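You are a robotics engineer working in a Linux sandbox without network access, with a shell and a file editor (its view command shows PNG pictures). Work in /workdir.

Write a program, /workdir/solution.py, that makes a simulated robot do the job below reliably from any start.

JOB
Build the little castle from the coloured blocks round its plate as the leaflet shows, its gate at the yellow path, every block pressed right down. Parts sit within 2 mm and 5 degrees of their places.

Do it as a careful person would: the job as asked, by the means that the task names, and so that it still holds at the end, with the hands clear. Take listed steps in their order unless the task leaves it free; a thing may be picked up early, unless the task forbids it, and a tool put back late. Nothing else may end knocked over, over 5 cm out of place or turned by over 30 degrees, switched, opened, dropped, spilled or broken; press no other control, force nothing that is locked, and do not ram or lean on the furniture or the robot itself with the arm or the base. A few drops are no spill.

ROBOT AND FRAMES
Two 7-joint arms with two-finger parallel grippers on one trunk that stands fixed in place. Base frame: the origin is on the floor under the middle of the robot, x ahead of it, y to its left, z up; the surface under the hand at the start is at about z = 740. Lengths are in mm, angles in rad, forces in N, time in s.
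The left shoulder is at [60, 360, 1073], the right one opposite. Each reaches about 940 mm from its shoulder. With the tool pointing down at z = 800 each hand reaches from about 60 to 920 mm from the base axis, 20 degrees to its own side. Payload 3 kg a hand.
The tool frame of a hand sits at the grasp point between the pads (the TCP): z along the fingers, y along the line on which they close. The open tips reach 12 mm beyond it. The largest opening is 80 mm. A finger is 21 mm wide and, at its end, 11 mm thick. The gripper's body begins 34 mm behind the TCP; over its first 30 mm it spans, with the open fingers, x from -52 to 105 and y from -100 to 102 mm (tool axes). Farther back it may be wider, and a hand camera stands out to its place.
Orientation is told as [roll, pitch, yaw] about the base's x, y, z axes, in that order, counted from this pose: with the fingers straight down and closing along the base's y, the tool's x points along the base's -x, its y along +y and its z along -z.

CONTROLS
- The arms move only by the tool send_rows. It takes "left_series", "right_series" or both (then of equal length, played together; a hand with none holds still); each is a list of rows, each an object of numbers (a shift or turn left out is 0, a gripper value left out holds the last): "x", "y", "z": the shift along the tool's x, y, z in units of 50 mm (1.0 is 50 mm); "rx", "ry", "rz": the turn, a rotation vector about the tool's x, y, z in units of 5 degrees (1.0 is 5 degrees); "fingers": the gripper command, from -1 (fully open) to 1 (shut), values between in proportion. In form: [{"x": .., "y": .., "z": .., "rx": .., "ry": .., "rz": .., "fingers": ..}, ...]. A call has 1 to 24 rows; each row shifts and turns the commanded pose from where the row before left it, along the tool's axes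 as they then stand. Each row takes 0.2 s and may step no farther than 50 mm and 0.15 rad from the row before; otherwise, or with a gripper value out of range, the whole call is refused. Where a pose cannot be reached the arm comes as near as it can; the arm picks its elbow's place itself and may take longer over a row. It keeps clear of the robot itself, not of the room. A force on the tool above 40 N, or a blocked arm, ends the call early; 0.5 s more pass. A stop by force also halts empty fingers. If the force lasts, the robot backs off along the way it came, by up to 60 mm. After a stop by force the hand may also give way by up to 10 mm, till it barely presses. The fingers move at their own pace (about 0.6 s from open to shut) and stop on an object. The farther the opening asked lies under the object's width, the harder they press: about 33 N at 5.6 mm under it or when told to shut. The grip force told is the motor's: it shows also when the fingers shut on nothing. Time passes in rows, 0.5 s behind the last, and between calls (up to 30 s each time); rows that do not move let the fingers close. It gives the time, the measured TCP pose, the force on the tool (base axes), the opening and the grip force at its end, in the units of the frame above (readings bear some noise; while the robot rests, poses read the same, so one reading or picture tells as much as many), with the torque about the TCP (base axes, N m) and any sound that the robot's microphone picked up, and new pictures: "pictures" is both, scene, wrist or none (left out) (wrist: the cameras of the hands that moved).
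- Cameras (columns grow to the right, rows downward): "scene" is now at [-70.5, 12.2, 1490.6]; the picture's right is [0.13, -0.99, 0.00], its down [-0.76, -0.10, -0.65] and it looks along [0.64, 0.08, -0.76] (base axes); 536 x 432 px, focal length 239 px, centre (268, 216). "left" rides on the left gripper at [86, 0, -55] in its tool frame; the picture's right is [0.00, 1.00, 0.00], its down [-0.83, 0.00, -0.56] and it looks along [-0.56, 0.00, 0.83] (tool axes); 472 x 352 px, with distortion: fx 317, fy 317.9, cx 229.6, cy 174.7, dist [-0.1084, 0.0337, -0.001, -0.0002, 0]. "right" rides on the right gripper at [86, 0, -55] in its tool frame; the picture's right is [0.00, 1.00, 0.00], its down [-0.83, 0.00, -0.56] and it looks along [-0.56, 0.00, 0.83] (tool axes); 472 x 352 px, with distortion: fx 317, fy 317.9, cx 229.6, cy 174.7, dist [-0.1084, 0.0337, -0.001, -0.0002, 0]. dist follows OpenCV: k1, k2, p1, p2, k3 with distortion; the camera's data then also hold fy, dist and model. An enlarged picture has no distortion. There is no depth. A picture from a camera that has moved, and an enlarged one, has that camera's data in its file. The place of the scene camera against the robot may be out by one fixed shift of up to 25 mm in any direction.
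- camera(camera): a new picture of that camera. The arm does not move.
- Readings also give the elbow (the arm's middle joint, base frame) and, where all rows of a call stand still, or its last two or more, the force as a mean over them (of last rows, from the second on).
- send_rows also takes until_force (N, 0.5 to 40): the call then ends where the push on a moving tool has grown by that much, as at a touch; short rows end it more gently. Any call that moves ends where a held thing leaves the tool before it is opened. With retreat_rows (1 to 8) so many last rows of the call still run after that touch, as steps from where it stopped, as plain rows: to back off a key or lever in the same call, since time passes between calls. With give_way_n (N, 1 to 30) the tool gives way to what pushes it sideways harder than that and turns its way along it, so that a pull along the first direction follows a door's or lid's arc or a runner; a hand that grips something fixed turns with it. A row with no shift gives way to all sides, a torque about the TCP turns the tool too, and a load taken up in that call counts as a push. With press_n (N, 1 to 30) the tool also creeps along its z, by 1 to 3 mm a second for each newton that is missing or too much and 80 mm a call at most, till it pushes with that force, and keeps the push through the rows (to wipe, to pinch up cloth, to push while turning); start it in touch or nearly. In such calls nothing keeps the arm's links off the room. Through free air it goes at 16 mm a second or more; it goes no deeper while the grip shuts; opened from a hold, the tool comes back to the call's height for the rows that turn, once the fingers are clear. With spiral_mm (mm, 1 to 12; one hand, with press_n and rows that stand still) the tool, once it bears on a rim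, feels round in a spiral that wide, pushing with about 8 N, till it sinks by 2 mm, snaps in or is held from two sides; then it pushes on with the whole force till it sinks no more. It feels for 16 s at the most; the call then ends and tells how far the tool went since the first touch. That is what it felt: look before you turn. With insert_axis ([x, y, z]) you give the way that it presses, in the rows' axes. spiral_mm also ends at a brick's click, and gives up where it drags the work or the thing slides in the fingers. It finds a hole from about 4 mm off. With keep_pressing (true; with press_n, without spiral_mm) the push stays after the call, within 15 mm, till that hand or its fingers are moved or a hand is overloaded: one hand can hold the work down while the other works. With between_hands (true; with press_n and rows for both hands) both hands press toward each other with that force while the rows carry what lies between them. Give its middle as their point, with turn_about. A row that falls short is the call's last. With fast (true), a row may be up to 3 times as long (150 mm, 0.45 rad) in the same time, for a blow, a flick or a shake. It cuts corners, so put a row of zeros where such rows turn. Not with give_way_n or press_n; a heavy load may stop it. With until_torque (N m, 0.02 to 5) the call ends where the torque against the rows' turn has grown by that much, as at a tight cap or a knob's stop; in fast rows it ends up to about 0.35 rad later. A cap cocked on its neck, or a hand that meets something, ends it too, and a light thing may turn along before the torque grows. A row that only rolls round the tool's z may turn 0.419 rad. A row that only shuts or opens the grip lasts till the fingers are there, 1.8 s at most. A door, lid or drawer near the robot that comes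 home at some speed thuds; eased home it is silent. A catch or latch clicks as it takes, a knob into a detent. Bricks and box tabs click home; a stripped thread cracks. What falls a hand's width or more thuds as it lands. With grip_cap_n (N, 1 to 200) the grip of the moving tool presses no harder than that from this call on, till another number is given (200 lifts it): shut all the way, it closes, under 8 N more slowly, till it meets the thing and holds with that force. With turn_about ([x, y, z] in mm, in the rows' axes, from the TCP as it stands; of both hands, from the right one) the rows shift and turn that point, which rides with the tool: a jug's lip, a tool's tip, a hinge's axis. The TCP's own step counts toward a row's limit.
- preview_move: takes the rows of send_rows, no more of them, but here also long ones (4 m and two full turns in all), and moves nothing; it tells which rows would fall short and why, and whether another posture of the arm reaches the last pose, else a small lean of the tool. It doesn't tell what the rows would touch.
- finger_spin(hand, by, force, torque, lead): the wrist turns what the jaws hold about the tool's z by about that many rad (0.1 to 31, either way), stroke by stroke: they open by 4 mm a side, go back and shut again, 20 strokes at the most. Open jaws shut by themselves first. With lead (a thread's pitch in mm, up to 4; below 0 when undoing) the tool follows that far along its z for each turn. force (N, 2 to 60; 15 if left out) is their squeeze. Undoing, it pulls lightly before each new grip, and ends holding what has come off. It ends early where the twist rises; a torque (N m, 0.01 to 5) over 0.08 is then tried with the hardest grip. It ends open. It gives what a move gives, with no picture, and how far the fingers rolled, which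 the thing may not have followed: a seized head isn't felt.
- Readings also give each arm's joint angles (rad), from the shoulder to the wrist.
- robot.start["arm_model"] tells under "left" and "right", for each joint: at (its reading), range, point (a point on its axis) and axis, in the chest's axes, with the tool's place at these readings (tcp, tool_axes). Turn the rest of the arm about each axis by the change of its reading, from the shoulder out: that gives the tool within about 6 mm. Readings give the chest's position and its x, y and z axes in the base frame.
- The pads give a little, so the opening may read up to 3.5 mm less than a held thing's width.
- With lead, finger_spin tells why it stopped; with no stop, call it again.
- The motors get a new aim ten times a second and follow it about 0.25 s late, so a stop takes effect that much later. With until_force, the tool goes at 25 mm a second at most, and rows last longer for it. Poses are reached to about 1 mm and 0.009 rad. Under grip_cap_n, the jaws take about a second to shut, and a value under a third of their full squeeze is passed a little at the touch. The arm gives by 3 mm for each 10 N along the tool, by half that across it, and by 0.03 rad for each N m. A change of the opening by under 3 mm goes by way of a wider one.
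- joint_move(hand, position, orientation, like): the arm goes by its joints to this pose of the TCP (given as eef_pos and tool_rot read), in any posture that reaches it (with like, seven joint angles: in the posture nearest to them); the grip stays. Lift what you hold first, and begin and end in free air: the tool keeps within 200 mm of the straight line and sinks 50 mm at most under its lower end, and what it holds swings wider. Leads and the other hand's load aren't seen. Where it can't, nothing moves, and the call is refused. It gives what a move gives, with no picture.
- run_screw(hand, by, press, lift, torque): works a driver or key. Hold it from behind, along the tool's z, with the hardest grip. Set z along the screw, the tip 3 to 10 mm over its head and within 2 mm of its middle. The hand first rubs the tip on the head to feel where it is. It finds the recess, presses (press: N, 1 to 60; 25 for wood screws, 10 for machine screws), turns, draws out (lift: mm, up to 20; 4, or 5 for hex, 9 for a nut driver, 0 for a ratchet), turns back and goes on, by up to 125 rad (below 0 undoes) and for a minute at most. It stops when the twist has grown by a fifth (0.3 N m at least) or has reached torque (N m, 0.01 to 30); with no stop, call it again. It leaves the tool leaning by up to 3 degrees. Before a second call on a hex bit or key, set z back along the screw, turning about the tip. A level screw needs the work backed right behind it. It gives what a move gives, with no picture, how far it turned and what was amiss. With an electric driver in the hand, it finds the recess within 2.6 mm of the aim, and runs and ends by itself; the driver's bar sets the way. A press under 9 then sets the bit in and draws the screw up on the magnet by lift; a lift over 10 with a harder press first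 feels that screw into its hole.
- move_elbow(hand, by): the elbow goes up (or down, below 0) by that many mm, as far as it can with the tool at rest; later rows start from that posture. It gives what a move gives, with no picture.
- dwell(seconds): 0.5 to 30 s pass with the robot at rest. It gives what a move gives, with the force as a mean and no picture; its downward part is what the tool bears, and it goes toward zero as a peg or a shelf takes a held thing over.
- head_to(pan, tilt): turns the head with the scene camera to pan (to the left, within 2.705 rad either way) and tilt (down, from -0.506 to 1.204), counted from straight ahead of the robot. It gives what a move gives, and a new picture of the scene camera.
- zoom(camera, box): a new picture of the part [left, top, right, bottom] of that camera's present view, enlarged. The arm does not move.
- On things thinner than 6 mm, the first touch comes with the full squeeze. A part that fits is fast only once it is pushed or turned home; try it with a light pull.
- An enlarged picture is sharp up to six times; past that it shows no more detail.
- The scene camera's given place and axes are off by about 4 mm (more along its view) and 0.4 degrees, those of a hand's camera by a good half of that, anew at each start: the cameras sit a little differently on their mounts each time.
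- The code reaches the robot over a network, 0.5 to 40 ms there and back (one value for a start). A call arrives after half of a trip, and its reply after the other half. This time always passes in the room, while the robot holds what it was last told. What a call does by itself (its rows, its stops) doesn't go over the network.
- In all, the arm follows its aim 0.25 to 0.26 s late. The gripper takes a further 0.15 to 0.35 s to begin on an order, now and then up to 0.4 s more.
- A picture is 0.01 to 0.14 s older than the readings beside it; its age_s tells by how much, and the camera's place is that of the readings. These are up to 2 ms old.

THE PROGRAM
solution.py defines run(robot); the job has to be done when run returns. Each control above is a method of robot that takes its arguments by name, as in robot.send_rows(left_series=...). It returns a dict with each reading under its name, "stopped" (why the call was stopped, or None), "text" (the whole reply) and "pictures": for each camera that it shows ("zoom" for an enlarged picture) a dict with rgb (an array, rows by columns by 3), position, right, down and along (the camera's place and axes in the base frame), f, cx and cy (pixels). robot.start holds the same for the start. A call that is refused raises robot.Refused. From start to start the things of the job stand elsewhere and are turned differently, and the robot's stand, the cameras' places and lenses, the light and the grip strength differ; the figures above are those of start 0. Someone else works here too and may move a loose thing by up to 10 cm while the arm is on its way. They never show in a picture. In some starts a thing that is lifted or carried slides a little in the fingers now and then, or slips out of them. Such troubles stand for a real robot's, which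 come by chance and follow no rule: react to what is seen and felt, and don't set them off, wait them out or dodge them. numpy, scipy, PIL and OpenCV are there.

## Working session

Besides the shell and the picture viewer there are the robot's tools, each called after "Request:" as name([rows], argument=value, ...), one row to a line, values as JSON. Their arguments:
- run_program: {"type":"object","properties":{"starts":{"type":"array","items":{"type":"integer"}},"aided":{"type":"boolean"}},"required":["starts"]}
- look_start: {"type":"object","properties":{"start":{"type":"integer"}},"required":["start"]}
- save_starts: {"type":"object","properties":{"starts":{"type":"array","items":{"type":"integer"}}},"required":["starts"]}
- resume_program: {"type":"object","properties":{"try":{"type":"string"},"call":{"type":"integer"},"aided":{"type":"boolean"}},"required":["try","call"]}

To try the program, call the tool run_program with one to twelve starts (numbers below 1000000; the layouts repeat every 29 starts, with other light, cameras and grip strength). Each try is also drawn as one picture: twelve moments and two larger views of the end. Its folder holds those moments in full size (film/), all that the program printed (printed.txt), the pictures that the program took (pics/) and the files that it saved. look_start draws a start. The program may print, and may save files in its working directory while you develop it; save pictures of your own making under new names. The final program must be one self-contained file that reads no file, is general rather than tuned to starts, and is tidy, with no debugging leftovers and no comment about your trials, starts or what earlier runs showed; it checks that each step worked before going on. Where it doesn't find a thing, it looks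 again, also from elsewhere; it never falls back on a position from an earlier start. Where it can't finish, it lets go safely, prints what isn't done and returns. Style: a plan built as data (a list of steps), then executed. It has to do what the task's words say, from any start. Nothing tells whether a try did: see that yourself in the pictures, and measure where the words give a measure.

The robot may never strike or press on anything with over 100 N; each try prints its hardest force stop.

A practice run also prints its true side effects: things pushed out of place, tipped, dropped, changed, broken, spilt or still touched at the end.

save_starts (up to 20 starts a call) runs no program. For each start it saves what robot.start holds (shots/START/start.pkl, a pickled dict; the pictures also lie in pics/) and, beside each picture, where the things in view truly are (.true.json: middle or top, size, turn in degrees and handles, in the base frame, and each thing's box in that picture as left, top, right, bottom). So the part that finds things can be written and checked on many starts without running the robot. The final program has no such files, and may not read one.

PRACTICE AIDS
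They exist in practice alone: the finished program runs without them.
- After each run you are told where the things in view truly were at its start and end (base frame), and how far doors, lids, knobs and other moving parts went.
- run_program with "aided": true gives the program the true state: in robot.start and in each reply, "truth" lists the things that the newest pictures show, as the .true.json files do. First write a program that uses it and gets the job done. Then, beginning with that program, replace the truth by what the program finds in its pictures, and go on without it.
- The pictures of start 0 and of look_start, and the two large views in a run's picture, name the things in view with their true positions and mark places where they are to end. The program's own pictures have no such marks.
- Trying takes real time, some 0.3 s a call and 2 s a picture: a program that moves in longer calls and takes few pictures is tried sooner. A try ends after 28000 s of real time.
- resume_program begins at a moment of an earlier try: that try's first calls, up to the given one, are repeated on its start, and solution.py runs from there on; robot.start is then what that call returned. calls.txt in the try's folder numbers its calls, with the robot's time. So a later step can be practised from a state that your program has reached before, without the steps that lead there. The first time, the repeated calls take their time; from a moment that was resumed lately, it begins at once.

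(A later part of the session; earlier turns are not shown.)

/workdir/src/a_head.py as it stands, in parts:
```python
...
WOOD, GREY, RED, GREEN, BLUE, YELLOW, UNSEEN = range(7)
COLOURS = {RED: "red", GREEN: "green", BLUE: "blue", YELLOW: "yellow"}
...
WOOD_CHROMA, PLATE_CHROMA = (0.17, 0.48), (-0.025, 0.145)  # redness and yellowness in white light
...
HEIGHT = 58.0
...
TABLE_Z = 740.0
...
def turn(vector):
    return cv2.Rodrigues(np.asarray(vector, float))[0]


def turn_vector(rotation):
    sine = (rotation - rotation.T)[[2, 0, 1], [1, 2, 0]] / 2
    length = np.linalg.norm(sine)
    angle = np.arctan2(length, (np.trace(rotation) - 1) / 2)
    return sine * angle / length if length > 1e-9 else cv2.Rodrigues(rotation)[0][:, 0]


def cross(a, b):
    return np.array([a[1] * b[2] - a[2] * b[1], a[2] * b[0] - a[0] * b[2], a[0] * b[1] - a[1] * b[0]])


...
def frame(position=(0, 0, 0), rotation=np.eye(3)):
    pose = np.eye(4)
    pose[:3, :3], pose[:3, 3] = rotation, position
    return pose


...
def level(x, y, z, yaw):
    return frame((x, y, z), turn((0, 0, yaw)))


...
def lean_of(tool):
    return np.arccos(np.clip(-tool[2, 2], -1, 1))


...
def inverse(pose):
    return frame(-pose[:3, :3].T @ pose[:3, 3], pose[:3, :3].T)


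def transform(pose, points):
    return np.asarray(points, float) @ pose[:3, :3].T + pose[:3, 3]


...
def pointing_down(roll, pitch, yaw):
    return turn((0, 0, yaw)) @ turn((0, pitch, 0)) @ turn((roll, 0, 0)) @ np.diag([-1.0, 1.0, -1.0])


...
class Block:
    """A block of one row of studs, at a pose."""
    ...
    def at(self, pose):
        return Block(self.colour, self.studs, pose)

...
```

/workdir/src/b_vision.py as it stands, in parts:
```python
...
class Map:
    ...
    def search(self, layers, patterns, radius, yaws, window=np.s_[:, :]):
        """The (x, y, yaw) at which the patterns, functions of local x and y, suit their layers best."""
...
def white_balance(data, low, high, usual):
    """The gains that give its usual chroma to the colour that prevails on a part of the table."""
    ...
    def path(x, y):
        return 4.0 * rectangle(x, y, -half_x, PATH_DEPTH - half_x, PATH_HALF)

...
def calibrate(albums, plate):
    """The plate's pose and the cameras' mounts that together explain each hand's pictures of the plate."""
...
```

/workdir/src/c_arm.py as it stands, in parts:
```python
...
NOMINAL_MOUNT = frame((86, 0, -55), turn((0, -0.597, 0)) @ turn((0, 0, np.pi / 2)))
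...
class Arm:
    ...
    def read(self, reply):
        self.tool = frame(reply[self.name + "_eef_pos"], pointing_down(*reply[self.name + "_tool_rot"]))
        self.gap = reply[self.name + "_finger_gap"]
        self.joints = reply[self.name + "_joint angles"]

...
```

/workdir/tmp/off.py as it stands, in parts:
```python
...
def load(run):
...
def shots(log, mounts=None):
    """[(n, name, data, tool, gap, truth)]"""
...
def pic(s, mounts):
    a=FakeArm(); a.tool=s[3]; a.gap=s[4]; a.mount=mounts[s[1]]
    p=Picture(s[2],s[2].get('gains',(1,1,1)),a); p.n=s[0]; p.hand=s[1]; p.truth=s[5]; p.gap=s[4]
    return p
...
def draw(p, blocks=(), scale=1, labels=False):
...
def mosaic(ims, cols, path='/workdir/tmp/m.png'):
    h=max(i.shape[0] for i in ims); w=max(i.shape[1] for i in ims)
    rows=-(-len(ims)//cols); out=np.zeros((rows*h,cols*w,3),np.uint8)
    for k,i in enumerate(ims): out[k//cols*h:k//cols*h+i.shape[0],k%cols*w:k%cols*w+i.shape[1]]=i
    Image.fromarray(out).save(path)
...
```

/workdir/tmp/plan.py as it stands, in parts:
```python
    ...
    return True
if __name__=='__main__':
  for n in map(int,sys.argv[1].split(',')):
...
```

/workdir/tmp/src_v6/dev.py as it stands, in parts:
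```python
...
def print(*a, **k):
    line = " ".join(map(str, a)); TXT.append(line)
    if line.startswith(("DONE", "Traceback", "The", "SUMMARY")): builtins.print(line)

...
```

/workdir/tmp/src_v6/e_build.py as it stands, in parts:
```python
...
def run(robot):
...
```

```bash
cd /workdir; ls -la --time-style=full-iso runs/040_start336 | head -5; cat > tmp/a4.py <<'E'
import sys; sys.path.insert(0,'/workdir/tmp')
from off import *
np.set_printoptions(precision=1,suppress=True)
log=pickle.load(open(f'/workdir/runs/{sys.argv[1]}/log.pkl','rb'))
lo,hi=int(sys.argv[2]),int(sys.argv[3])
aim={h:frame(log[0][2][h+'_eef_pos'],pointing_down(*log[0][2][h+'_tool_rot'])) for h in('left','right')}
for n,(name,kw,r) in enumerate(log):
    if isinstance(r,str): continue
    if name=='joint_move': aim[kw['hand']]=frame(kw['position'],pointing_down(*kw['orientation']))
    if name=='send_rows':
        h='left' if 'left_series' in kw else 'right'
        for row in kw[h+'_series']:
            aim[h]=aim[h]@frame(50*np.array([row[k] for k in 'xyz']),turn(np.radians(5*np.array([row[k] for k in('rx','ry','rz')]))))
        tool=frame(r[h+'_eef_pos'],pointing_down(*r[h+'_tool_rot']))
        if lo<=n<=hi: print(n,h,len(kw[h+'_series']),kw.get('until_force',''),'aim',aim[h][:3,3],'tool',tool[:3,3],'err',tool[:3,3]-aim[h][:3,3],np.degrees(turn_vector(tool[:3,:3]@aim[h][:3,:3].T)).round(1),'F',r[h+'_force'],'STOP' if r['stopped'] else '',np.round(r[h+'_joint angles'],2).tolist())
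        if r['stopped'] or 'out of reach' in r['text']: aim[h]=tool
E
python3 tmp/a4.py 039_start336 536 578
```

```text
total 1380
drwxr-xr-x   4 agent agent    4096 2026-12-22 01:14:20.209948446 +0000 .
drwxr-xr-x 133 agent agent    4096 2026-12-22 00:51:10.741948446 +0000 ..
-rw-r--r--   1 agent agent   13119 1970-01-01 00:00:00.000000000 +0000 calls.txt
drwxr-xr-x   2 agent agent    4096 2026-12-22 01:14:20.185948446 +0000 film
536 right 2  aim [ 700.1 -261.8  826. ] tool [ 698.6 -258.1  826. ] err [-1.5  3.7  0. ] [-0.   0.3  0.1] F [-0.7, 0.2, 0.7]  [-0.11, 0.66, 0.29, 1.82, -0.27, 0.71, -1.41]
537 right 2  aim [ 701.6 -265.4  826. ] tool [ 700.9 -262.   825.4] err [-0.7  3.4 -0.6] [0.1 0.3 0.1] F [-0.6, 0.0, -1.4]  [-0.12, 0.66, 0.29, 1.81, -0.27, 0.71, -1.42]
538 right 10 6 aim [ 701.6 -265.4  776. ] tool [ 701.4 -261.8  775.3] err [-0.2  3.6 -0.7] [-0.   0.3  0.1] F [1.1, 0.0, 0.7]  [-0.1, 0.77, 0.26, 1.78, -0.3, 0.64, -1.4]
539 right 1  aim [ 701.6 -265.4  776. ] tool [ 701.1 -262.1  775.5] err [-0.5  3.3 -0.5] [0.  0.  0.1] F [0.6, 0.0, 0.8]  [-0.1, 0.76, 0.26, 1.79, -0.3, 0.63, -1.4]
540 right 4  aim [ 701.6 -265.4  851. ] tool [ 701.7 -262.9  850.4] err [ 0.1  2.5 -0.6] [0.  0.  0.1] F [-0.3, -0.5, -0.5]  [-0.13, 0.61, 0.3, 1.82, -0.26, 0.74, -1.43]
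541 right 2  aim [ 701.6 -265.4  881. ] tool [ 700.2 -262.   879.8] err [-1.4  3.4 -1.2] [0.  0.  0.1] F [-0.3, 0.6, -0.6]  [-0.14, 0.56, 0.32, 1.83, -0.24, 0.79, -1.44]
542 right 8  aim [ 551.2 -176.   979.7] tool [ 549.4 -173.6  980.3] err [-1.8  2.4  0.6] [0.1 0.1 0.2] F [0.2, -0.2, 0.7]  [-0.08, 0.05, 0.45, 2.26, -0.03, 0.83, -1.19]
544 right 2  aim [ 551.2 -175.5  966.2] tool [ 549.7 -172.5  966.7] err [-1.5  3.   0.5] [0.1 0.1 0.3] F [-0.5, -0.1, -0.9]  [-0.08, 0.08, 0.45, 2.27, -0.04, 0.8, -1.18]
545 right 8 6 aim [ 551.2 -175.5  929.2] tool [ 549.8 -172.2  929. ] err [-1.4  3.3 -0.2] [0.1 0.1 0.3] F [-0.1, 0.3, 0.5]  [-0.07, 0.15, 0.44, 2.3, -0.1, 0.71, -1.14]
546 right 2  aim [ 552.6 -178.8  929.2] tool [ 551.6 -175.9  929.2] err [-1.   2.9  0. ] [0.1 0.1 0.2] F [0.8, 0.0, -0.4]  [-0.08, 0.15, 0.43, 2.3, -0.09, 0.71, -1.15]
547 right 2  aim [ 552.1 -178.3  929.2] tool [ 550.4 -175.8  928.9] err [-1.7  2.5 -0.3] [0.1 0.1 0.3] F [-0.2, -0.6, 0.4]  [-0.08, 0.15, 0.43, 2.3, -0.09, 0.71, -1.15]
548 right 2  aim [ 552.9 -178.   929.2] tool [ 551.5 -174.7  928.8] err [-1.4  3.3 -0.4] [0.1 0.1 0.3] F [-0.1, 0.5, 0.5]  [-0.07, 0.15, 0.43, 2.3, -0.09, 0.71, -1.15]
549 right 23 16.0 aim [ 552.9 -178.   891.2] tool [ 551.  -175.4  904.3] err [-1.9  2.6 13.1] [-0.1  0.1  0.1] F [-1.1, -0.3, 0.4] STOP [-0.06, 0.2, 0.42, 2.31, -0.13, 0.65, -1.12]
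550 right 1  aim [ 551.  -175.4  904.3] tool [ 552.1 -174.3  904.3] err [1.1 1.1 0. ] [-0.   0.1 -0. ] F [0.5, 0.1, -0.3]  [-0.06, 0.21, 0.42, 2.3, -0.14, 0.66, -1.12]
551 right 3  aim [ 551.1 -175.4  964.3] tool [ 552.3 -174.5  964.4] err [1.2 0.9 0.1] [0.1 0.1 0. ] F [0.7, 0.5, 0.0]  [-0.08, 0.09, 0.44, 2.27, -0.05, 0.8, -1.18]
552 right 2  aim [ 551.2 -175.5  953.2] tool [ 551.3 -174.4  954.2] err [0.1 1.1 1. ] [0.1 0.2 0.1] F [0.1, 0.4, 0.0]  [-0.08, 0.1, 0.44, 2.28, -0.06, 0.77, -1.17]
553 right 19 22.0 aim [ 551.2 -175.5  924.2] tool [ 552.6 -175.2  938.8] err [ 1.4  0.3 14.6] [-0.   0.2  0.1] F [0.0, -0.3, 1.3] STOP [-0.07, 0.14, 0.43, 2.29, -0.08, 0.74, -1.16]
554 right 2  aim [ 551.2 -175.5  959.2] tool [ 551.  -175.2  957.7] err [-0.2  0.3 -1.5] [ 0.1 -0.3  0.1] F [0.8, 0.0, -0.3]  [-0.07, 0.09, 0.44, 2.29, -0.06, 0.77, -1.17]
555 right 2  aim [ 551.2 -175.5  984.2] tool [ 550.2 -175.6  983.1] err [-1.  -0.1 -1.1] [ 0.1 -0.3  0.1] F [-0.1, -0.2, -0.9]  [-0.08, 0.04, 0.44, 2.27, -0.02, 0.83, -1.19]
557 right 10  aim [ 609.  -404.1  851. ] tool [ 609.3 -403.5  850.8] err [ 0.3  0.6 -0.2] [ 0.2 -0.2  0.2] F [-1.5, -0.2, 0.1]  [-0.24, 0.37, 0.15, 2.22, -0.1, 0.56, -0.8]
559 right 2  aim [ 609. -404.  826.] tool [ 609.7 -402.6  825.3] err [ 0.7  1.4 -0.7] [ 0.2 -0.2  0.4] F [0.0, 0.3, 1.0]  [-0.22, 0.42, 0.14, 2.22, -0.11, 0.5, -0.78]
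560 right 2  aim [ 608.2 -405.4  826. ] tool [ 609.6 -403.8  824.3] err [ 1.4  1.6 -1.7] [ 0.3 -0.3  0.1] F [0.4, 0.1, 0.8]  [-0.22, 0.43, 0.14, 2.22, -0.11, 0.5, -0.77]
561 right 10 6 aim [ 608.2 -405.4  776. ] tool [ 608.8 -405.1  775.7] err [ 0.6  0.3 -0.3] [ 0.3 -0.3  0.1] F [-0.3, 0.6, -0.5]  [-0.21, 0.55, 0.11, 2.19, -0.14, 0.41, -0.75]
562 right 1  aim [ 608.2 -405.4  776. ] tool [ 608.6 -405.2  775.5] err [ 0.4  0.2 -0.5] [ 0.3 -0.3  0.1] F [-0.4, 0.6, 0.0]  [-0.21, 0.55, 0.11, 2.19, -0.14, 0.41, -0.75]
563 right 4  aim [ 608.2 -405.4  851. ] tool [ 607.8 -404.5  849.1] err [-0.4  0.9 -1.9] [ 0.3 -0.3  0.1] F [1.3, -0.7, 0.4]  [-0.24, 0.37, 0.15, 2.23, -0.1, 0.55, -0.78]
564 right 5  aim [ 608.2 -405.4  971. ] tool [ 606.7 -404.6  969.5] err [-1.5  0.8 -1.5] [ 0.2 -0.2  0.1] F [-0.1, -0.8, -1.1]  [-0.26, 0.13, 0.18, 2.19, -0.03, 0.82, -0.83]
565 right 17  aim [ 550.2   55.5 1019.7] tool [ 548.7   56.3 1020.3] err [-1.5  0.8  0.6] [ 0.1 -0.2  0.2] F [-0.1, 0.5, -0.5]  [0.33, 0.35, 0.42, 1.76, -0.16, 1.06, 0.8]
567 right 2  aim [ 550.1   55.5 1006. ] tool [ 548.5   55.7 1006.1] err [-1.6  0.2  0.1] [ 0.1 -0.3  0.2] F [0.4, 0.2, -0.6]  [0.33, 0.36, 0.42, 1.78, -0.17, 1.03, 0.81]
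568 right 8 6 aim [550.1  55.5 969. ] tool [548.3  55.3 969.3] err [-1.8 -0.2  0.3] [ 0.1 -0.3  0.2] F [-0.4, -0.1, 0.5]  [0.34, 0.41, 0.4, 1.82, -0.19, 0.95, 0.82]
569 right 2  aim [551.8  55.7 969. ] tool [550.5  55.2 969.4] err [-1.3 -0.5  0.4] [ 0.2 -0.5  0.4] F [0.1, 0.2, 0.2]  [0.34, 0.41, 0.4, 1.81, -0.19, 0.95, 0.82]
570 right 2  aim [551.4  56.  969. ] tool [550.9  55.3 969.9] err [-0.5 -0.7  0.9] [ 0.2 -0.1 -0.1] F [-0.2, 0.6, -0.6]  [0.34, 0.42, 0.4, 1.8, -0.19, 0.96, 0.82]
571 right 2  aim [550.5  56.2 969. ] tool [549.7  55.7 970. ] err [-0.8 -0.5  1. ] [ 0.3 -0.1 -0.2] F [0.6, -1.0, -0.1]  [0.34, 0.41, 0.4, 1.81, -0.19, 0.96, 0.83]
572 right 23 16.0 aim [550.5  56.2 931. ] tool [549.8  56.  943.8] err [-0.7 -0.2 12.8] [ 0.  -0.4 -0.2] F [-0.7, 0.2, 0.6] STOP [0.33, 0.45, 0.41, 1.82, -0.23, 0.91, 0.85]
573 right 1  aim [549.8  56.  943.8] tool [549.8  56.  943.8] err [0. 0. 0.] [0. 0. 0.] F [0.7, -0.2, 0.4]  [0.33, 0.45, 0.41, 1.82, -0.23, 0.91, 0.85]
574 right 3  aim [ 549.8   56.1 1003.8] tool [ 550.2   56.  1004.8] err [ 0.4 -0.1  1. ] [0. 0. 0.] F [-0.5, -0.1, -1.1]  [0.32, 0.38, 0.43, 1.77, -0.18, 1.03, 0.82]
575 right 2  aim [551.3  55.5 993.2] tool [551.1  55.7 993.3] err [-0.2  0.2  0.1] [0.1 0.1 0.1] F [-0.2, -0.6, 0.4]  [0.32, 0.39, 0.43, 1.78, -0.18, 1.01, 0.82]
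576 right 19 22.0 aim [551.3  55.5 964.2] tool [551.2  56.2 978.8] err [-0.1  0.7 14.6] [ 0.2 -0.2  0.1] F [0.6, 0.0, 3.0] STOP [0.33, 0.41, 0.42, 1.8, -0.2, 0.97, 0.82]
577 right 2  aim [551.3  55.5 999.2] tool [550.5  54.8 998.7] err [-0.8 -0.7 -0.5] [0.2 0.3 0.2] F [-0.2, -0.6, -0.2]  [0.32, 0.38, 0.43, 1.78, -0.18, 1.02, 0.81]
578 right 2  aim [ 551.3   55.5 1024.2] tool [ 551.2   54.  1023.4] err [-0.1 -1.5 -0.8] [-0.1  0.3  0.2] F [-0.2, 0.1, -0.9]  [0.32, 0.36, 0.43, 1.75, -0.16, 1.08, 0.8]
```

```bash
cd /workdir; cat tmp/mkheld.py; cat tmp/slips.py; ls -d runs/*/log.pkl | sed 's/runs\///; s/_start.*//' | uniq -c | tr '\n' ' '; du -sh runs; df -h /workdir | tail -1
```

```text
import sys; sys.path.insert(0,'/workdir/tmp')
from off import *
import re
N={'one':1,'two':2,'thr':3,'fou':4}
cases=[]
for run in sys.argv[2:]:
    log=load(run); pl,mounts=calib(log); sh={s[0]:s for s in shots(log)}
    cur=None
    for l in open(f'/workdir/runs/{run}/dev.txt'):
        m=re.search(r'(FINAL|s) (left|right) ([a-z]+)(\d) c=.*grasp \[(.*?)\] lean (\d+)/',l)
        if m: cur=({v:k for k,v in COLOURS.items()}[m[3]],int(m[4]),np.array(m[5].split(),float),int(m[6]))
        m=re.search(r'#(\d+) load',l)
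        if m and cur[3]==0:
            s=sh[int(m[1])]; t=s[5]; t=t['things'] if isinstance(t,dict) else t
            t=min([x for x in t if 'stud' in x['name']],key=lambda x:np.linalg.norm(np.array(x['centre'])-s[3][:3,3]))
            c=transform(inverse(s[3]),t['centre'])
            if np.linalg.norm(c)>50: c=None
            if s[4]>40 or abs(cur[2][2]-36)>1: continue
            cases.append((run,s[:5]+(None,),mounts,cur,c,t.get('tilt')))
pickle.dump(cases,open(sys.argv[1],'wb')); print(len(cases))
import pickle, glob, sys, numpy as np
sys.path.insert(0,'/workdir')
from solution import *
np.set_printoptions(precision=0,suppress=True)
nruns=0;n=0
for d in sorted(glob.glob('runs/*/log.pkl')):
    try: log=pickle.load(open(d,'rb'))
    except Exception as e: continue
    if len(log)<300: continue
    nruns+=1
    txt=open(d.replace('log.pkl','dev.txt')).read().split('\n')
    plate=[l for l in txt if l.startswith('calibrate')]
    pl=plate[0].split('plate [')[1].split(']')[0].split()[:2] if plate else '??'
    last=log[0][2]
    for i,(name,kw,r) in enumerate(log):
        if isinstance(r,str): continue
        if name=='send_rows' and r['stopped'] and 'left the tool' in r['stopped']:
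            h='left' if 'left_series' in kw else 'right'
            rows=kw[h+'_series']
            # the previous line with DROP?
            near=[l for l in txt if 'DROP' in l and abs(int(l.split('#')[1].split()[0])-i)<3]
            if near: last=r; continue
            stray=None
            for l in txt:
                if ' stray ' in l and l.strip().startswith('#') and i<int(l.split('#')[1].split()[0])<i+90: stray=l.split('views')[1].split('|')[0]; break
            n+=1
            print(d.split('/')[1],i,'pl',*pl,'from',np.array(last[h+'_eef_pos']),'at',np.array(r[h+'_eef_pos']),r['stopped'].split('(')[0][11:],'of',len(rows),'->',stray and stray[:52])
        if name in('send_rows','joint_move','move_elbow'): last=r
print(nruns,n)
      2 015      12 016       1 017       1 018       6 019       6 020      12 021      12 030      12 032      12 033       1 035       2 039 2.5G	runs
/dev/vda        252G  4.6G   77G   6% /
```

```bash
cd /workdir; for r in 021 022 023 024 025 026 027 028 029 030 031 032 033 039; do echo -n "$r: "; cat runs/${r}_*/dev.txt 2>/dev/null | grep -c "load .*truth"; done; grep -h "load .*truth" runs/02[6-9]_*/dev.txt runs/03*_*/dev.txt | python3 -c "
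import sys,re,numpy as np
rows=[]
for l in sys.stdin:
    m=re.search(r'load (\w+) shift \[(.*?)\] pitch (\S+) \| truth (\S+) ?d=\[(.*?)\] dyaw (\S+) tilt (\S+)',l)
    if not m or m[1]!='True': continue
    s=np.array(m[2].split(),float); d=np.array(m[5].split(),float)
    if np.linalg.norm(d)>25: continue
    rows.append(np.r_[s,float(m[3]),np.hypot(*d[:2]),d[2]])
R=np.array(rows); print(len(R))
print('xy err pct',np.percentile(R[:,4],[50,90,99,99.7,100]),'z',np.percentile(abs(R[:,5]),[50,90,99,99.7,100]))
np.set_printoptions(precision=1,suppress=True,linewidth=200)
print(R[R[:,4]>1.9])
print('slips'); print(R[(np.linalg.norm(R[:,:3],axis=1)>2.5)&(R[:,4]<1.9)][:, [0,2,3,4,5]].tolist())
"
```

```text
021: 225
022: 0
023: 0
024: 0
025: 0
026: 0
027: 0
028: 0
029: 0
030: 207
031: 0
032: 249
033: 200
039: 39
680
xy err pct [0.50990195 0.99095454 2.47456357 4.42038156 6.2008064 ] z [0.4    0.91   2.221  3.8741 5.1   ]
[[ -5.4   0.    3.3  -8.7   4.4   5.1]
 [  5.2   0.    3.9 -10.5   3.1  -1.1]
 [ -1.8   0.    2.1  -0.2   2.1  -2.1]
 [ -3.7   0.    5.8   4.7   5.2  -2.8]
 [ -1.4   0.    1.9   6.8   3.9  -0.9]
 [ -0.6   0.    2.4  -0.7   2.1   0.1]
 [ -2.1   0.    2.9   0.2   2.7  -3.2]
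 [ -3.4   0.    3.3   0.4   2.4  -3.2]
 [  0.3   0.   -0.5  -1.2   2.1  -0.8]
 [ -1.1   0.    3.4   6.2   6.2  -0.3]
 [  0.8   0.    0.1   0.3   2.    1.2]
 [  0.3   0.   -2.8   0.5   3.    4.7]]
slips
[[0.39, 3.47, -2.8, 0.9433981132056605, -0.5], [0.37, 4.43, 7.7, 1.1, 2.0], [-0.09, 11.74, 1.0, 0.3, -0.4], [1.08, 7.63, -0.3, 1.5132745950421556, -0.2], [-3.08, 1.93, 3.6, 0.6082762530298219, -0.7], [0.46, 7.36, -0.0, 0.1, 0.4], [0.4, 9.1, -0.3, 0.6403124237432849, 0.3], [0.54, 25.35, -3.7, 0.6082762530298219, 0.4], [-0.67, 17.29, 2.5, 0.3605551275463989, -0.3], [0.38, 3.62, 0.8, 0.7211102550927978, 2.0], [-0.43, 10.04, -7.8, 0.31622776601683794, -1.2], [-0.09, 6.95, -2.5, 0.5, -0.0], [0.47, 4.52, -0.2, 0.31622776601683794, 0.9], [0.11, 5.26, -0.5, 0.223606797749979, 0.1], [-0.59, 3.74, -0.5, 1.6031219541881399, -3.9]]grep: runs/02[6-9]_*/dev.txt: No such file or directory
```

```bash
cd /workdir; cat > tmp/mkheld2.py <<'E'
"""dataset of held pictures with truth: per pick a list of looks"""
import sys; sys.path.insert(0,'/workdir/tmp')
from off import *
import re, os
COL={v:k for k,v in COLOURS.items()}
def loadlog(d):
    log=pickle.load(open(d+'/log.pkl','rb'))
    files={}
    for f in sorted(glob.glob(d+'/pics/*.png'),key=lambda f:int(f.split('/')[-1].split('_')[0])): files.setdefault(f.split('_')[-1][:-4],[]).append(f)
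    for name,kw,r in log:
        if isinstance(r,str): continue
        for k,v in r['pictures'].items(): v['file']=files[k].pop(0)
    return log
def rgb(v): 
    return dict(v,rgb=np.array(Image.open(v['file']).convert('RGB')))
cases=[]
for d in sorted(glob.glob('/workdir/runs/*/log.pkl')):
    d=os.path.dirname(d); run=os.path.basename(d)
    if int(run[:3])<19: continue
    txt=open(d+'/dev.txt').read().split('\n')
    if not any('load' in l and 'truth' in l for l in txt): continue
    try: log=loadlog(d)
    except Exception as e: print(run,e); continue
    sh={s[0]:s for s in shots(log)}; order=sorted(sh)
    cal=[l for l in txt if l.startswith('calibrate')]
    if len(cal)!=1: print(run,'cal',len(cal)); continue
    pl=np.array(cal[0].split('plate [')[1].split(']')[0].split(),float)
    G={}; al={'left':[],'right':[]}; nom={'left':NOMINAL_MOUNT,'right':NOMINAL_MOUNT}
    for n in order[1:9]:
        s=sh[n]; v=rgb(s[2]); v['gains']=G[s[1]]=white_balance(v,pl[:2]-80,pl[:2]+80,PLATE_CHROMA)
        al[s[1]].append(pic((s[0],s[1],v)+s[3:],nom))
    plate,m=calibrate([al['left'],al['right']],level(*pl,0)); mounts=dict(zip(('left','right'),m))
    cur=None
    for l in txt:
        m=re.search(r'#(\d+) confirm ([a-z]+)(\d) c=\[(.*?)\] yaw (\S+) (tilt)?',l)
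        if m:
            cur=None
            if m[6]: continue
            n=int(m[1]); h=sh[n][1]
            c=np.array(m[4].split(),float); pose=level(c[0],c[1],TABLE_Z,np.radians(float(m[5])))
            for k in range(n+1,min(n+9,len(log))):
                nm,kw,r=log[k]
                if nm=='send_rows' and kw.get(h+'_series',[{}])[0].get('fingers')==1:
                    tool=frame(r[h+'_eef_pos'],pointing_down(*r[h+'_tool_rot']))
                    rel=inverse(tool)@pose
                    ax=np.abs(rel[1,:3]).argmax(); a=rel[:3,ax]*np.sign(rel[1,ax])
                    ctr=transform(rel,(0,0,HEIGHT/2)); R=turn(np.cross(a,(0,1,0)))@rel[:3,:3]
                    rel=frame(ctr*(1,0,1)-R@np.array((0,0,HEIGHT/2)),R)
                    cur=dict(run=run,colour=COL[m[2]],studs=int(m[3]),pose=rel,looks=[],mount=mounts[h],gains=G[h],hand=h,lean=lean_of(tool))
                    cases.append(cur); break
        m=re.search(r'#(\d+) load',l)
        if m and cur:
            s=sh[int(m[1])]; t=s[5]
            if not t or s[1]!=cur['hand']: continue
            t=t['things'] if isinstance(t,dict) else t
            t=[x for x in t if 'stud' in x['name']]
            t=min(t,key=lambda x:np.linalg.norm(np.array(x['centre'])-s[3][:3,3])) if t else None
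            c=transform(inverse(s[3]),t['centre']) if t else None
            if c is not None and np.linalg.norm(c)>50: c=None
            cur['looks'].append(dict(n=s[0],data=s[2],tool=s[3],gap=s[4],true=c,tilt=t and t.get('tilt'),line=l))
    print(run,len(cases),flush=True)
cases=[c for c in cases if c['looks']]
pickle.dump(cases,open('/workdir/tmp/held.pkl','wb')); print(len(cases),sum(len(c['looks']) for c in cases))
E
python3 tmp/mkheld2.py 2>&1 | tail -8
```

```text
033_start621 819
033_start622 824
033_start626 834
033_start627 854
035_start646 874
039_start333 892
039_start336 913
867 889
```

```bash
cd /workdir; cat > tmp/evh.py <<'E'
import sys; sys.path.insert(0,'/workdir/tmp')
from off import *
from multiprocessing import Pool
cv2.setNumThreads(1)
np.set_printoptions(precision=1,suppress=True,linewidth=200)
CASES=pickle.load(open('/workdir/tmp/held.pkl','rb'))
def picture(c,l):
    v=dict(l['data'],rgb=np.array(Image.open(l['data']['file']).convert('RGB')),gains=c['gains'])
    return pic((l['n'],c['hand'],v,l['tool'],l['gap'],None),{c['hand']:c['mount']})
FN=None
def one(i):
    c=CASES[i]; load=Block(c['colour'],c['studs'],c['pose']); out=[]
    for j,l in enumerate(c['looks']):
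        before=load
        f=FN(load,picture(c,l)); load=f or load
        out.append((i,j,None if f is None else f.pose,before.pose))
    return out
def evaluate(fn,idx=None):
    global FN; FN=fn
    with Pool(2) as p: return sum(p.map(one,idx if idx is not None else range(len(CASES)),8),[])
def report(res,thr=1.7,quiet=False):
    E=[]
    for i,j,pose,before in res:
        c=CASES[i]; l=c['looks'][j]
        name='%d.%d %s #%d %s%d lean %.0f'%(i,j,c['run'],l['n'],COLOURS[c['colour']],c['studs'],np.degrees(c['lean']))
        if l['true'] is None:
            if pose is not None and not (c['colour']==RED and c['studs']==1) and not quiet: print(name,'no truth but fitted')
            continue
        ctr0=transform(c['pose'],(0,0,29))
        if pose is None:
            if not quiet: print(name,'NONE true move',l['true']-ctr0,'tilt',l['tilt'],'gap',l['gap'])
            continue
        e=transform(pose,(0,0,29))-l['true']; w=l['tool']@pose
        tilt=np.degrees(np.arccos(min(w[2,2],1))); sw=np.degrees(turn_vector(pose[:3,:3]@c['pose'][:3,:3].T)[1])
        E.append((e[0],e[2],tilt-l['tilt']))
        if (abs(e[0])>thr or abs(e[2])>2.5 or abs(tilt-l['tilt'])>2.6) and not quiet: print(name,'err',e[[0,2]],'true move',(l['true']-ctr0)[[0,2]],'tilt %.1f true %d swing %.1f'%(tilt,l['tilt'],sw))
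    E=np.array(E); print(len(E),'mean',E.mean(0).round(2).tolist(),'sd',E.std(0).round(2).tolist(),'|x|',np.percentile(abs(E[:,0]),[50,90,99,100]),'|z|',np.percentile(abs(E[:,1]),[50,90,99,100]),'|tilt|',np.percentile(abs(E[:,2]),[50,90,99,100]))
if __name__=='__main__':
    t=time.time()
    print('--- no fit'); report(evaluate(lambda load,p:load))
    print('--- fit'); res=evaluate(fit_held); pickle.dump(res,open('/workdir/tmp/held_old.pkl','wb')); report(res); print(time.time()-t)
E
python3 tmp/evh.py
```

```text
--- no fit
98.0 021_start91 #274 yellow2 lean 0 err [ 2.  -0.3] true move [-2.   0.3] tilt 0.5 true 0 swing 0.0
103.0 021_start91 #405 blue2 lean 0 err [ 1.9 -0. ] true move [-1.9  0. ] tilt 0.3 true 0 swing 0.0
107.0 021_start91 #496 yellow2 lean 0 err [2.  0.3] true move [-2.  -0.3] tilt 0.8 true 1 swing 0.0
218.0 030_start106 #262 yellow2 lean 0 err [  2.3 -11. ] true move [-2.3 11. ] tilt 0.3 true 26 swing 0.0
218.1 030_start106 #266 yellow2 lean 0 err [  0.8 -10.9] true move [-0.8 10.9] tilt 8.6 true 15 swing 0.0
225.0 030_start106 #443 yellow2 lean 8 err [  6.8 -19.2] true move [-6.8 19.2] tilt 0.2 true 44 swing 0.0
270.0 030_start333 #145 red3 lean 0 err [ 0.9 -3.4] true move [-0.9  3.4] tilt 0.4 true 4 swing 0.0
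282.0 030_start333 #544 yellow2 lean 0 err [-0.4 -8.5] true move [0.4 8.5] tilt 0.2 true 16 swing 0.0
287.0 030_start336 #146 blue3 lean 0 err [-1.9 -0.2] true move [1.9 0.2] tilt 0.2 true 0 swing 0.0
297.0 030_start336 #404 red4 lean 8 no truth but fitted
340.0 030_start414 #456 yellow2 lean 0 err [-0.4 -3.2] true move [0.4 3.2] tilt 0.3 true 0 swing 0.0
353.0 030_start422 #418 red4 lean 0 err [ -0.4 -11.4] true move [ 0.4 11.4] tilt 0.2 true 1 swing 0.0
370.0 030_start447 #348 green2 lean 0 err [ 0.5 -7.4] true move [-0.5  7.4] tilt 0.1 true 1 swing 0.0
420.0 032_start336 #356 red4 lean 8 no truth but fitted
429.0 032_start447 #64 yellow2 lean 8 err [ 0.4 -0.4] true move [-0.4  0.4] tilt 0.1 true 4 swing 0.0
500.0 032_start587 #312 green2 lean 0 err [ 17.1 -24.2] true move [-17.1  24.2] tilt 0.3 true 47 swing 0.0
500.1 032_start587 #316 green2 lean 0 err [ 16.9 -23.7] true move [-16.9  23.7] tilt 0.3 true 47 swing 0.0
500.2 032_start587 #320 green2 lean 0 err [ 30.3 -24.5] true move [-30.3  24.5] tilt 0.5 true 74 swing 0.0
531.0 032_start590 #181 blue3 lean 0 err [-0.6 -7.8] true move [0.6 7.8] tilt 0.4 true 2 swing 0.0
536.0 032_start590 #409 yellow2 lean 0 err [ 0.1 -9.4] true move [-0.1  9.4] tilt 0.3 true 1 swing 0.0
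562.0 032_start591 #439 green2 lean 0 err [ -0.2 -25.7] true move [ 0.2 25.7] tilt 0.2 true 5 swing 0.0
605.0 032_start595 #493 yellow2 lean 0 err [  0.2 -17. ] true move [-0.2 17. ] tilt 0.1 true 0 swing 0.0
634.0 032_start599 #253 yellow2 lean 0 err [-0.2 -0.9] true move [0.2 0.9] tilt 0.5 true 4 swing 0.0
657.0 033_start609 #470 red4 lean 0 err [ 0.5 39.7] true move [ -0.5 -39.7] tilt 0.1 true 0 swing 0.0
658.0 033_start609 #516 red4 lean 0 err [ 1.4 40. ] true move [ -1.4 -40. ] tilt 0.2 true 1 swing 0.0
659.0 033_start609 #561 red4 lean 0 err [ 1.4 39.6] true move [ -1.4 -39.6] tilt 0.3 true 0 swing 0.0
660.0 033_start609 #607 red4 lean 1 err [ 0.1 40.4] true move [ -0.1 -40.4] tilt 0.3 true 1 swing 0.0
661.0 033_start609 #652 red4 lean 1 err [ 1.1 39.6] true move [ -1.1 -39.6] tilt 0.1 true 1 swing 0.0
662.0 033_start609 #698 red4 lean 1 err [ 0.2 40.2] true move [ -0.2 -40.2] tilt 0.5 true 0 swing 0.0
663.0 033_start609 #743 red4 lean 1 err [ 0.6 39.9] true move [ -0.6 -39.9] tilt 0.1 true 1 swing 0.0
664.0 033_start609 #789 red4 lean 1 err [ 0.8 39.5] true move [ -0.8 -39.5] tilt 0.5 true 1 swing 0.0
665.0 033_start610 #62 yellow2 lean 0 err [ 0.1 -5.6] true move [-0.1  5.6] tilt 0.1 true 1 swing 0.0
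671.0 033_start611 #134 blue3 lean 0 err [-0.4 26.9] true move [  0.4 -26.9] tilt 0.2 true 0 swing 0.0
679.0 033_start611 #368 green2 lean 1 err [  2.8 107.5] true move [  -2.8 -107.5] tilt 1.4 true 1 swing 0.0
692.0 033_start612 #186 yellow2 lean 0 err [ 1.8 -9.9] true move [-1.8  9.9] tilt 0.2 true 6 swing 0.0
710.0 033_start615 #391 red3 lean 1 err [-0.2 27.6] true move [  0.2 -27.6] tilt 0.2 true 0 swing 0.0
717.0 033_start615 #565 green2 lean 0 err [-0.  -6.9] true move [0.  6.9] tilt 0.4 true 2 swing 0.0
779.0 033_start621 #565 yellow2 lean 23 err [ 0.6 -2. ] true move [-0.6  2. ] tilt 0.1 true 4 swing 0.0
810.0 035_start646 #92 yellow1 lean 0 err [ 2.5 -1.9] true move [-2.5  1.9] tilt 0.4 true 0 swing 0.0
825.0 035_start646 #461 yellow2 lean 0 err [-0.1 -5.4] true move [0.1 5.4] tilt 0.1 true 0 swing 0.0
838.0 039_start333 #363 green2 lean 0 err [-0.2 -5.4] true move [0.2 5.4] tilt 0.4 true 1 swing 0.0
858.0 039_start336 #387 red4 lean 7 no truth but fitted
845 mean [0.14, 0.27, -0.19] sd [1.48, 5.94, 3.89] |x| [ 0.4  1.   1.9 30.3] |z| [  0.3   0.6  34.3 107.5] |tilt| [ 0.3  0.5  4.4 73.5]
--- fit
111.0 021_start93 #82 yellow1 lean 0 err [-1.5  2.8] true move [-0.6 -0.2] tilt 0.5 true 0 swing -0.8
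218.0 030_start106 #262 yellow2 lean 0 err [3.6 6.6] true move [-2.3 11. ] tilt 9.5 true 26 swing -9.5
218.1 030_start106 #266 yellow2 lean 0 err [2.1 5.8] true move [-0.8 10.9] tilt 1.6 true 15 swing -10.1
225.0 030_start106 #443 yellow2 lean 8 NONE true move [-6.8  0.7 19.2] tilt 44 gap 64.8
231.0 030_start295 #92 yellow1 lean 0 err [-1.9  2. ] true move [ 0.1 -0.1] tilt 0.3 true 1 swing -0.3
282.0 030_start333 #544 yellow2 lean 0 err [ 0.4 -0.8] true move [0.4 8.5] tilt 8.8 true 16 swing 8.9
297.0 030_start336 #404 red4 lean 8 no truth but fitted
420.0 032_start336 #356 red4 lean 8 no truth but fitted
500.0 032_start587 #312 green2 lean 0 NONE true move [-17.1  -9.9  24.2] tilt 47 gap 28.8
500.1 032_start587 #316 green2 lean 0 err [ 16.9 -23.7] true move [-16.9  23.7] tilt 0.3 true 47 swing 0.0
500.2 032_start587 #320 green2 lean 0 NONE true move [-30.3 -11.5  24.5] tilt 74 gap 27.7
559.0 032_start591 #330 yellow2 lean 38 err [ 0.3 -0.4] true move [0.3 0.3] tilt 4.8 true 0 swing -4.3
657.0 033_start609 #470 red4 lean 0 err [ 0.5 39.7] true move [ -0.5 -39.7] tilt 0.1 true 0 swing 0.0
658.0 033_start609 #516 red4 lean 0 err [ 1.4 40. ] true move [ -1.4 -40. ] tilt 0.2 true 1 swing 0.0
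659.0 033_start609 #561 red4 lean 0 err [ 1.4 39.6] true move [ -1.4 -39.6] tilt 0.3 true 0 swing 0.0
660.0 033_start609 #607 red4 lean 1 err [ 0.1 40.4] true move [ -0.1 -40.4] tilt 0.3 true 1 swing 0.0
661.0 033_start609 #652 red4 lean 1 err [ 1.1 39.6] true move [ -1.1 -39.6] tilt 0.1 true 1 swing 0.0
662.0 033_start609 #698 red4 lean 1 err [ 0.2 40.2] true move [ -0.2 -40.2] tilt 0.5 true 0 swing 0.0
663.0 033_start609 #743 red4 lean 1 err [ 0.6 39.9] true move [ -0.6 -39.9] tilt 0.1 true 1 swing 0.0
664.0 033_start609 #789 red4 lean 1 err [ 0.8 39.5] true move [ -0.8 -39.5] tilt 0.5 true 1 swing 0.0
671.0 033_start611 #134 blue3 lean 0 err [-9.9 25.9] true move [  0.4 -26.9] tilt 7.0 true 0 swing -6.8
679.0 033_start611 #368 green2 lean 1 NONE true move [  -2.8    0.5 -107.5] tilt 1 gap 32.2
704.0 033_start615 #81 yellow1 lean 0 err [-2.8  3.1] true move [ 0.6 -0.3] tilt 0.5 true 0 swing 0.2
710.0 033_start615 #391 red3 lean 1 err [-10.1  25.7] true move [  0.2 -27.6] tilt 6.8 true 0 swing -7.0
747.0 033_start620 #314 green2 lean 0 err [-1.7  0.4] true move [1.1 0. ] tilt 0.6 true 1 swing 1.1
779.0 033_start621 #565 yellow2 lean 23 err [ 1.3 -1.9] true move [-0.6  2. ] tilt 0.0 true 4 swing 0.1
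810.0 035_start646 #92 yellow1 lean 0 err [ 2.4 -3.9] true move [-2.5  1.9] tilt 0.1 true 0 swing 0.5
858.0 039_start336 #387 red4 lean 7 no truth but fitted
841 mean [0.2, 0.4, 0.24] sd [0.93, 4.2, 1.88] |x| [ 0.4  0.9  1.7 16.9] |z| [ 0.4  1.  25.8 40.4] |tilt| [ 0.4  0.8  2.  46.7]
349.49514293670654
```

```bash
cd /workdir; sed -i 's/pose=level(c\[0\],c\[1\],TABLE_Z,/pose=level(c[0],c[1],c[2]-29,/' tmp/mkheld2.py; python3 tmp/mkheld2.py | tail -1; cat > tmp/vh.py <<'E'
import sys; sys.path.insert(0,'/workdir/tmp')
from evh import *
def view(items,fn,cols=4,scale=1):
    ims=[]
    for i,j in items:
        c=CASES[i]; l=c['looks'][j]; p=picture(c,l); load=Block(c['colour'],c['studs'],c['pose'])
        f=fn(load,p); p.n='%d.%d tilt %s'%(i,j,l['tilt'])
        ims.append(draw(p,[f.at(p.tool@f.pose)] if f else [],scale))
    mosaic(ims,cols)
if __name__=='__main__':
    view([tuple(map(int,a.split('.'))) for a in sys.argv[1:]],fit_held)
E
python3 tmp/vh.py 218.0 218.1 225.0 282.0 500.0 500.1 692.0 562.0 605.0 111.0 704.0 810.0 297.0 353.0 531.0 559.0
```

```text
867 889
```

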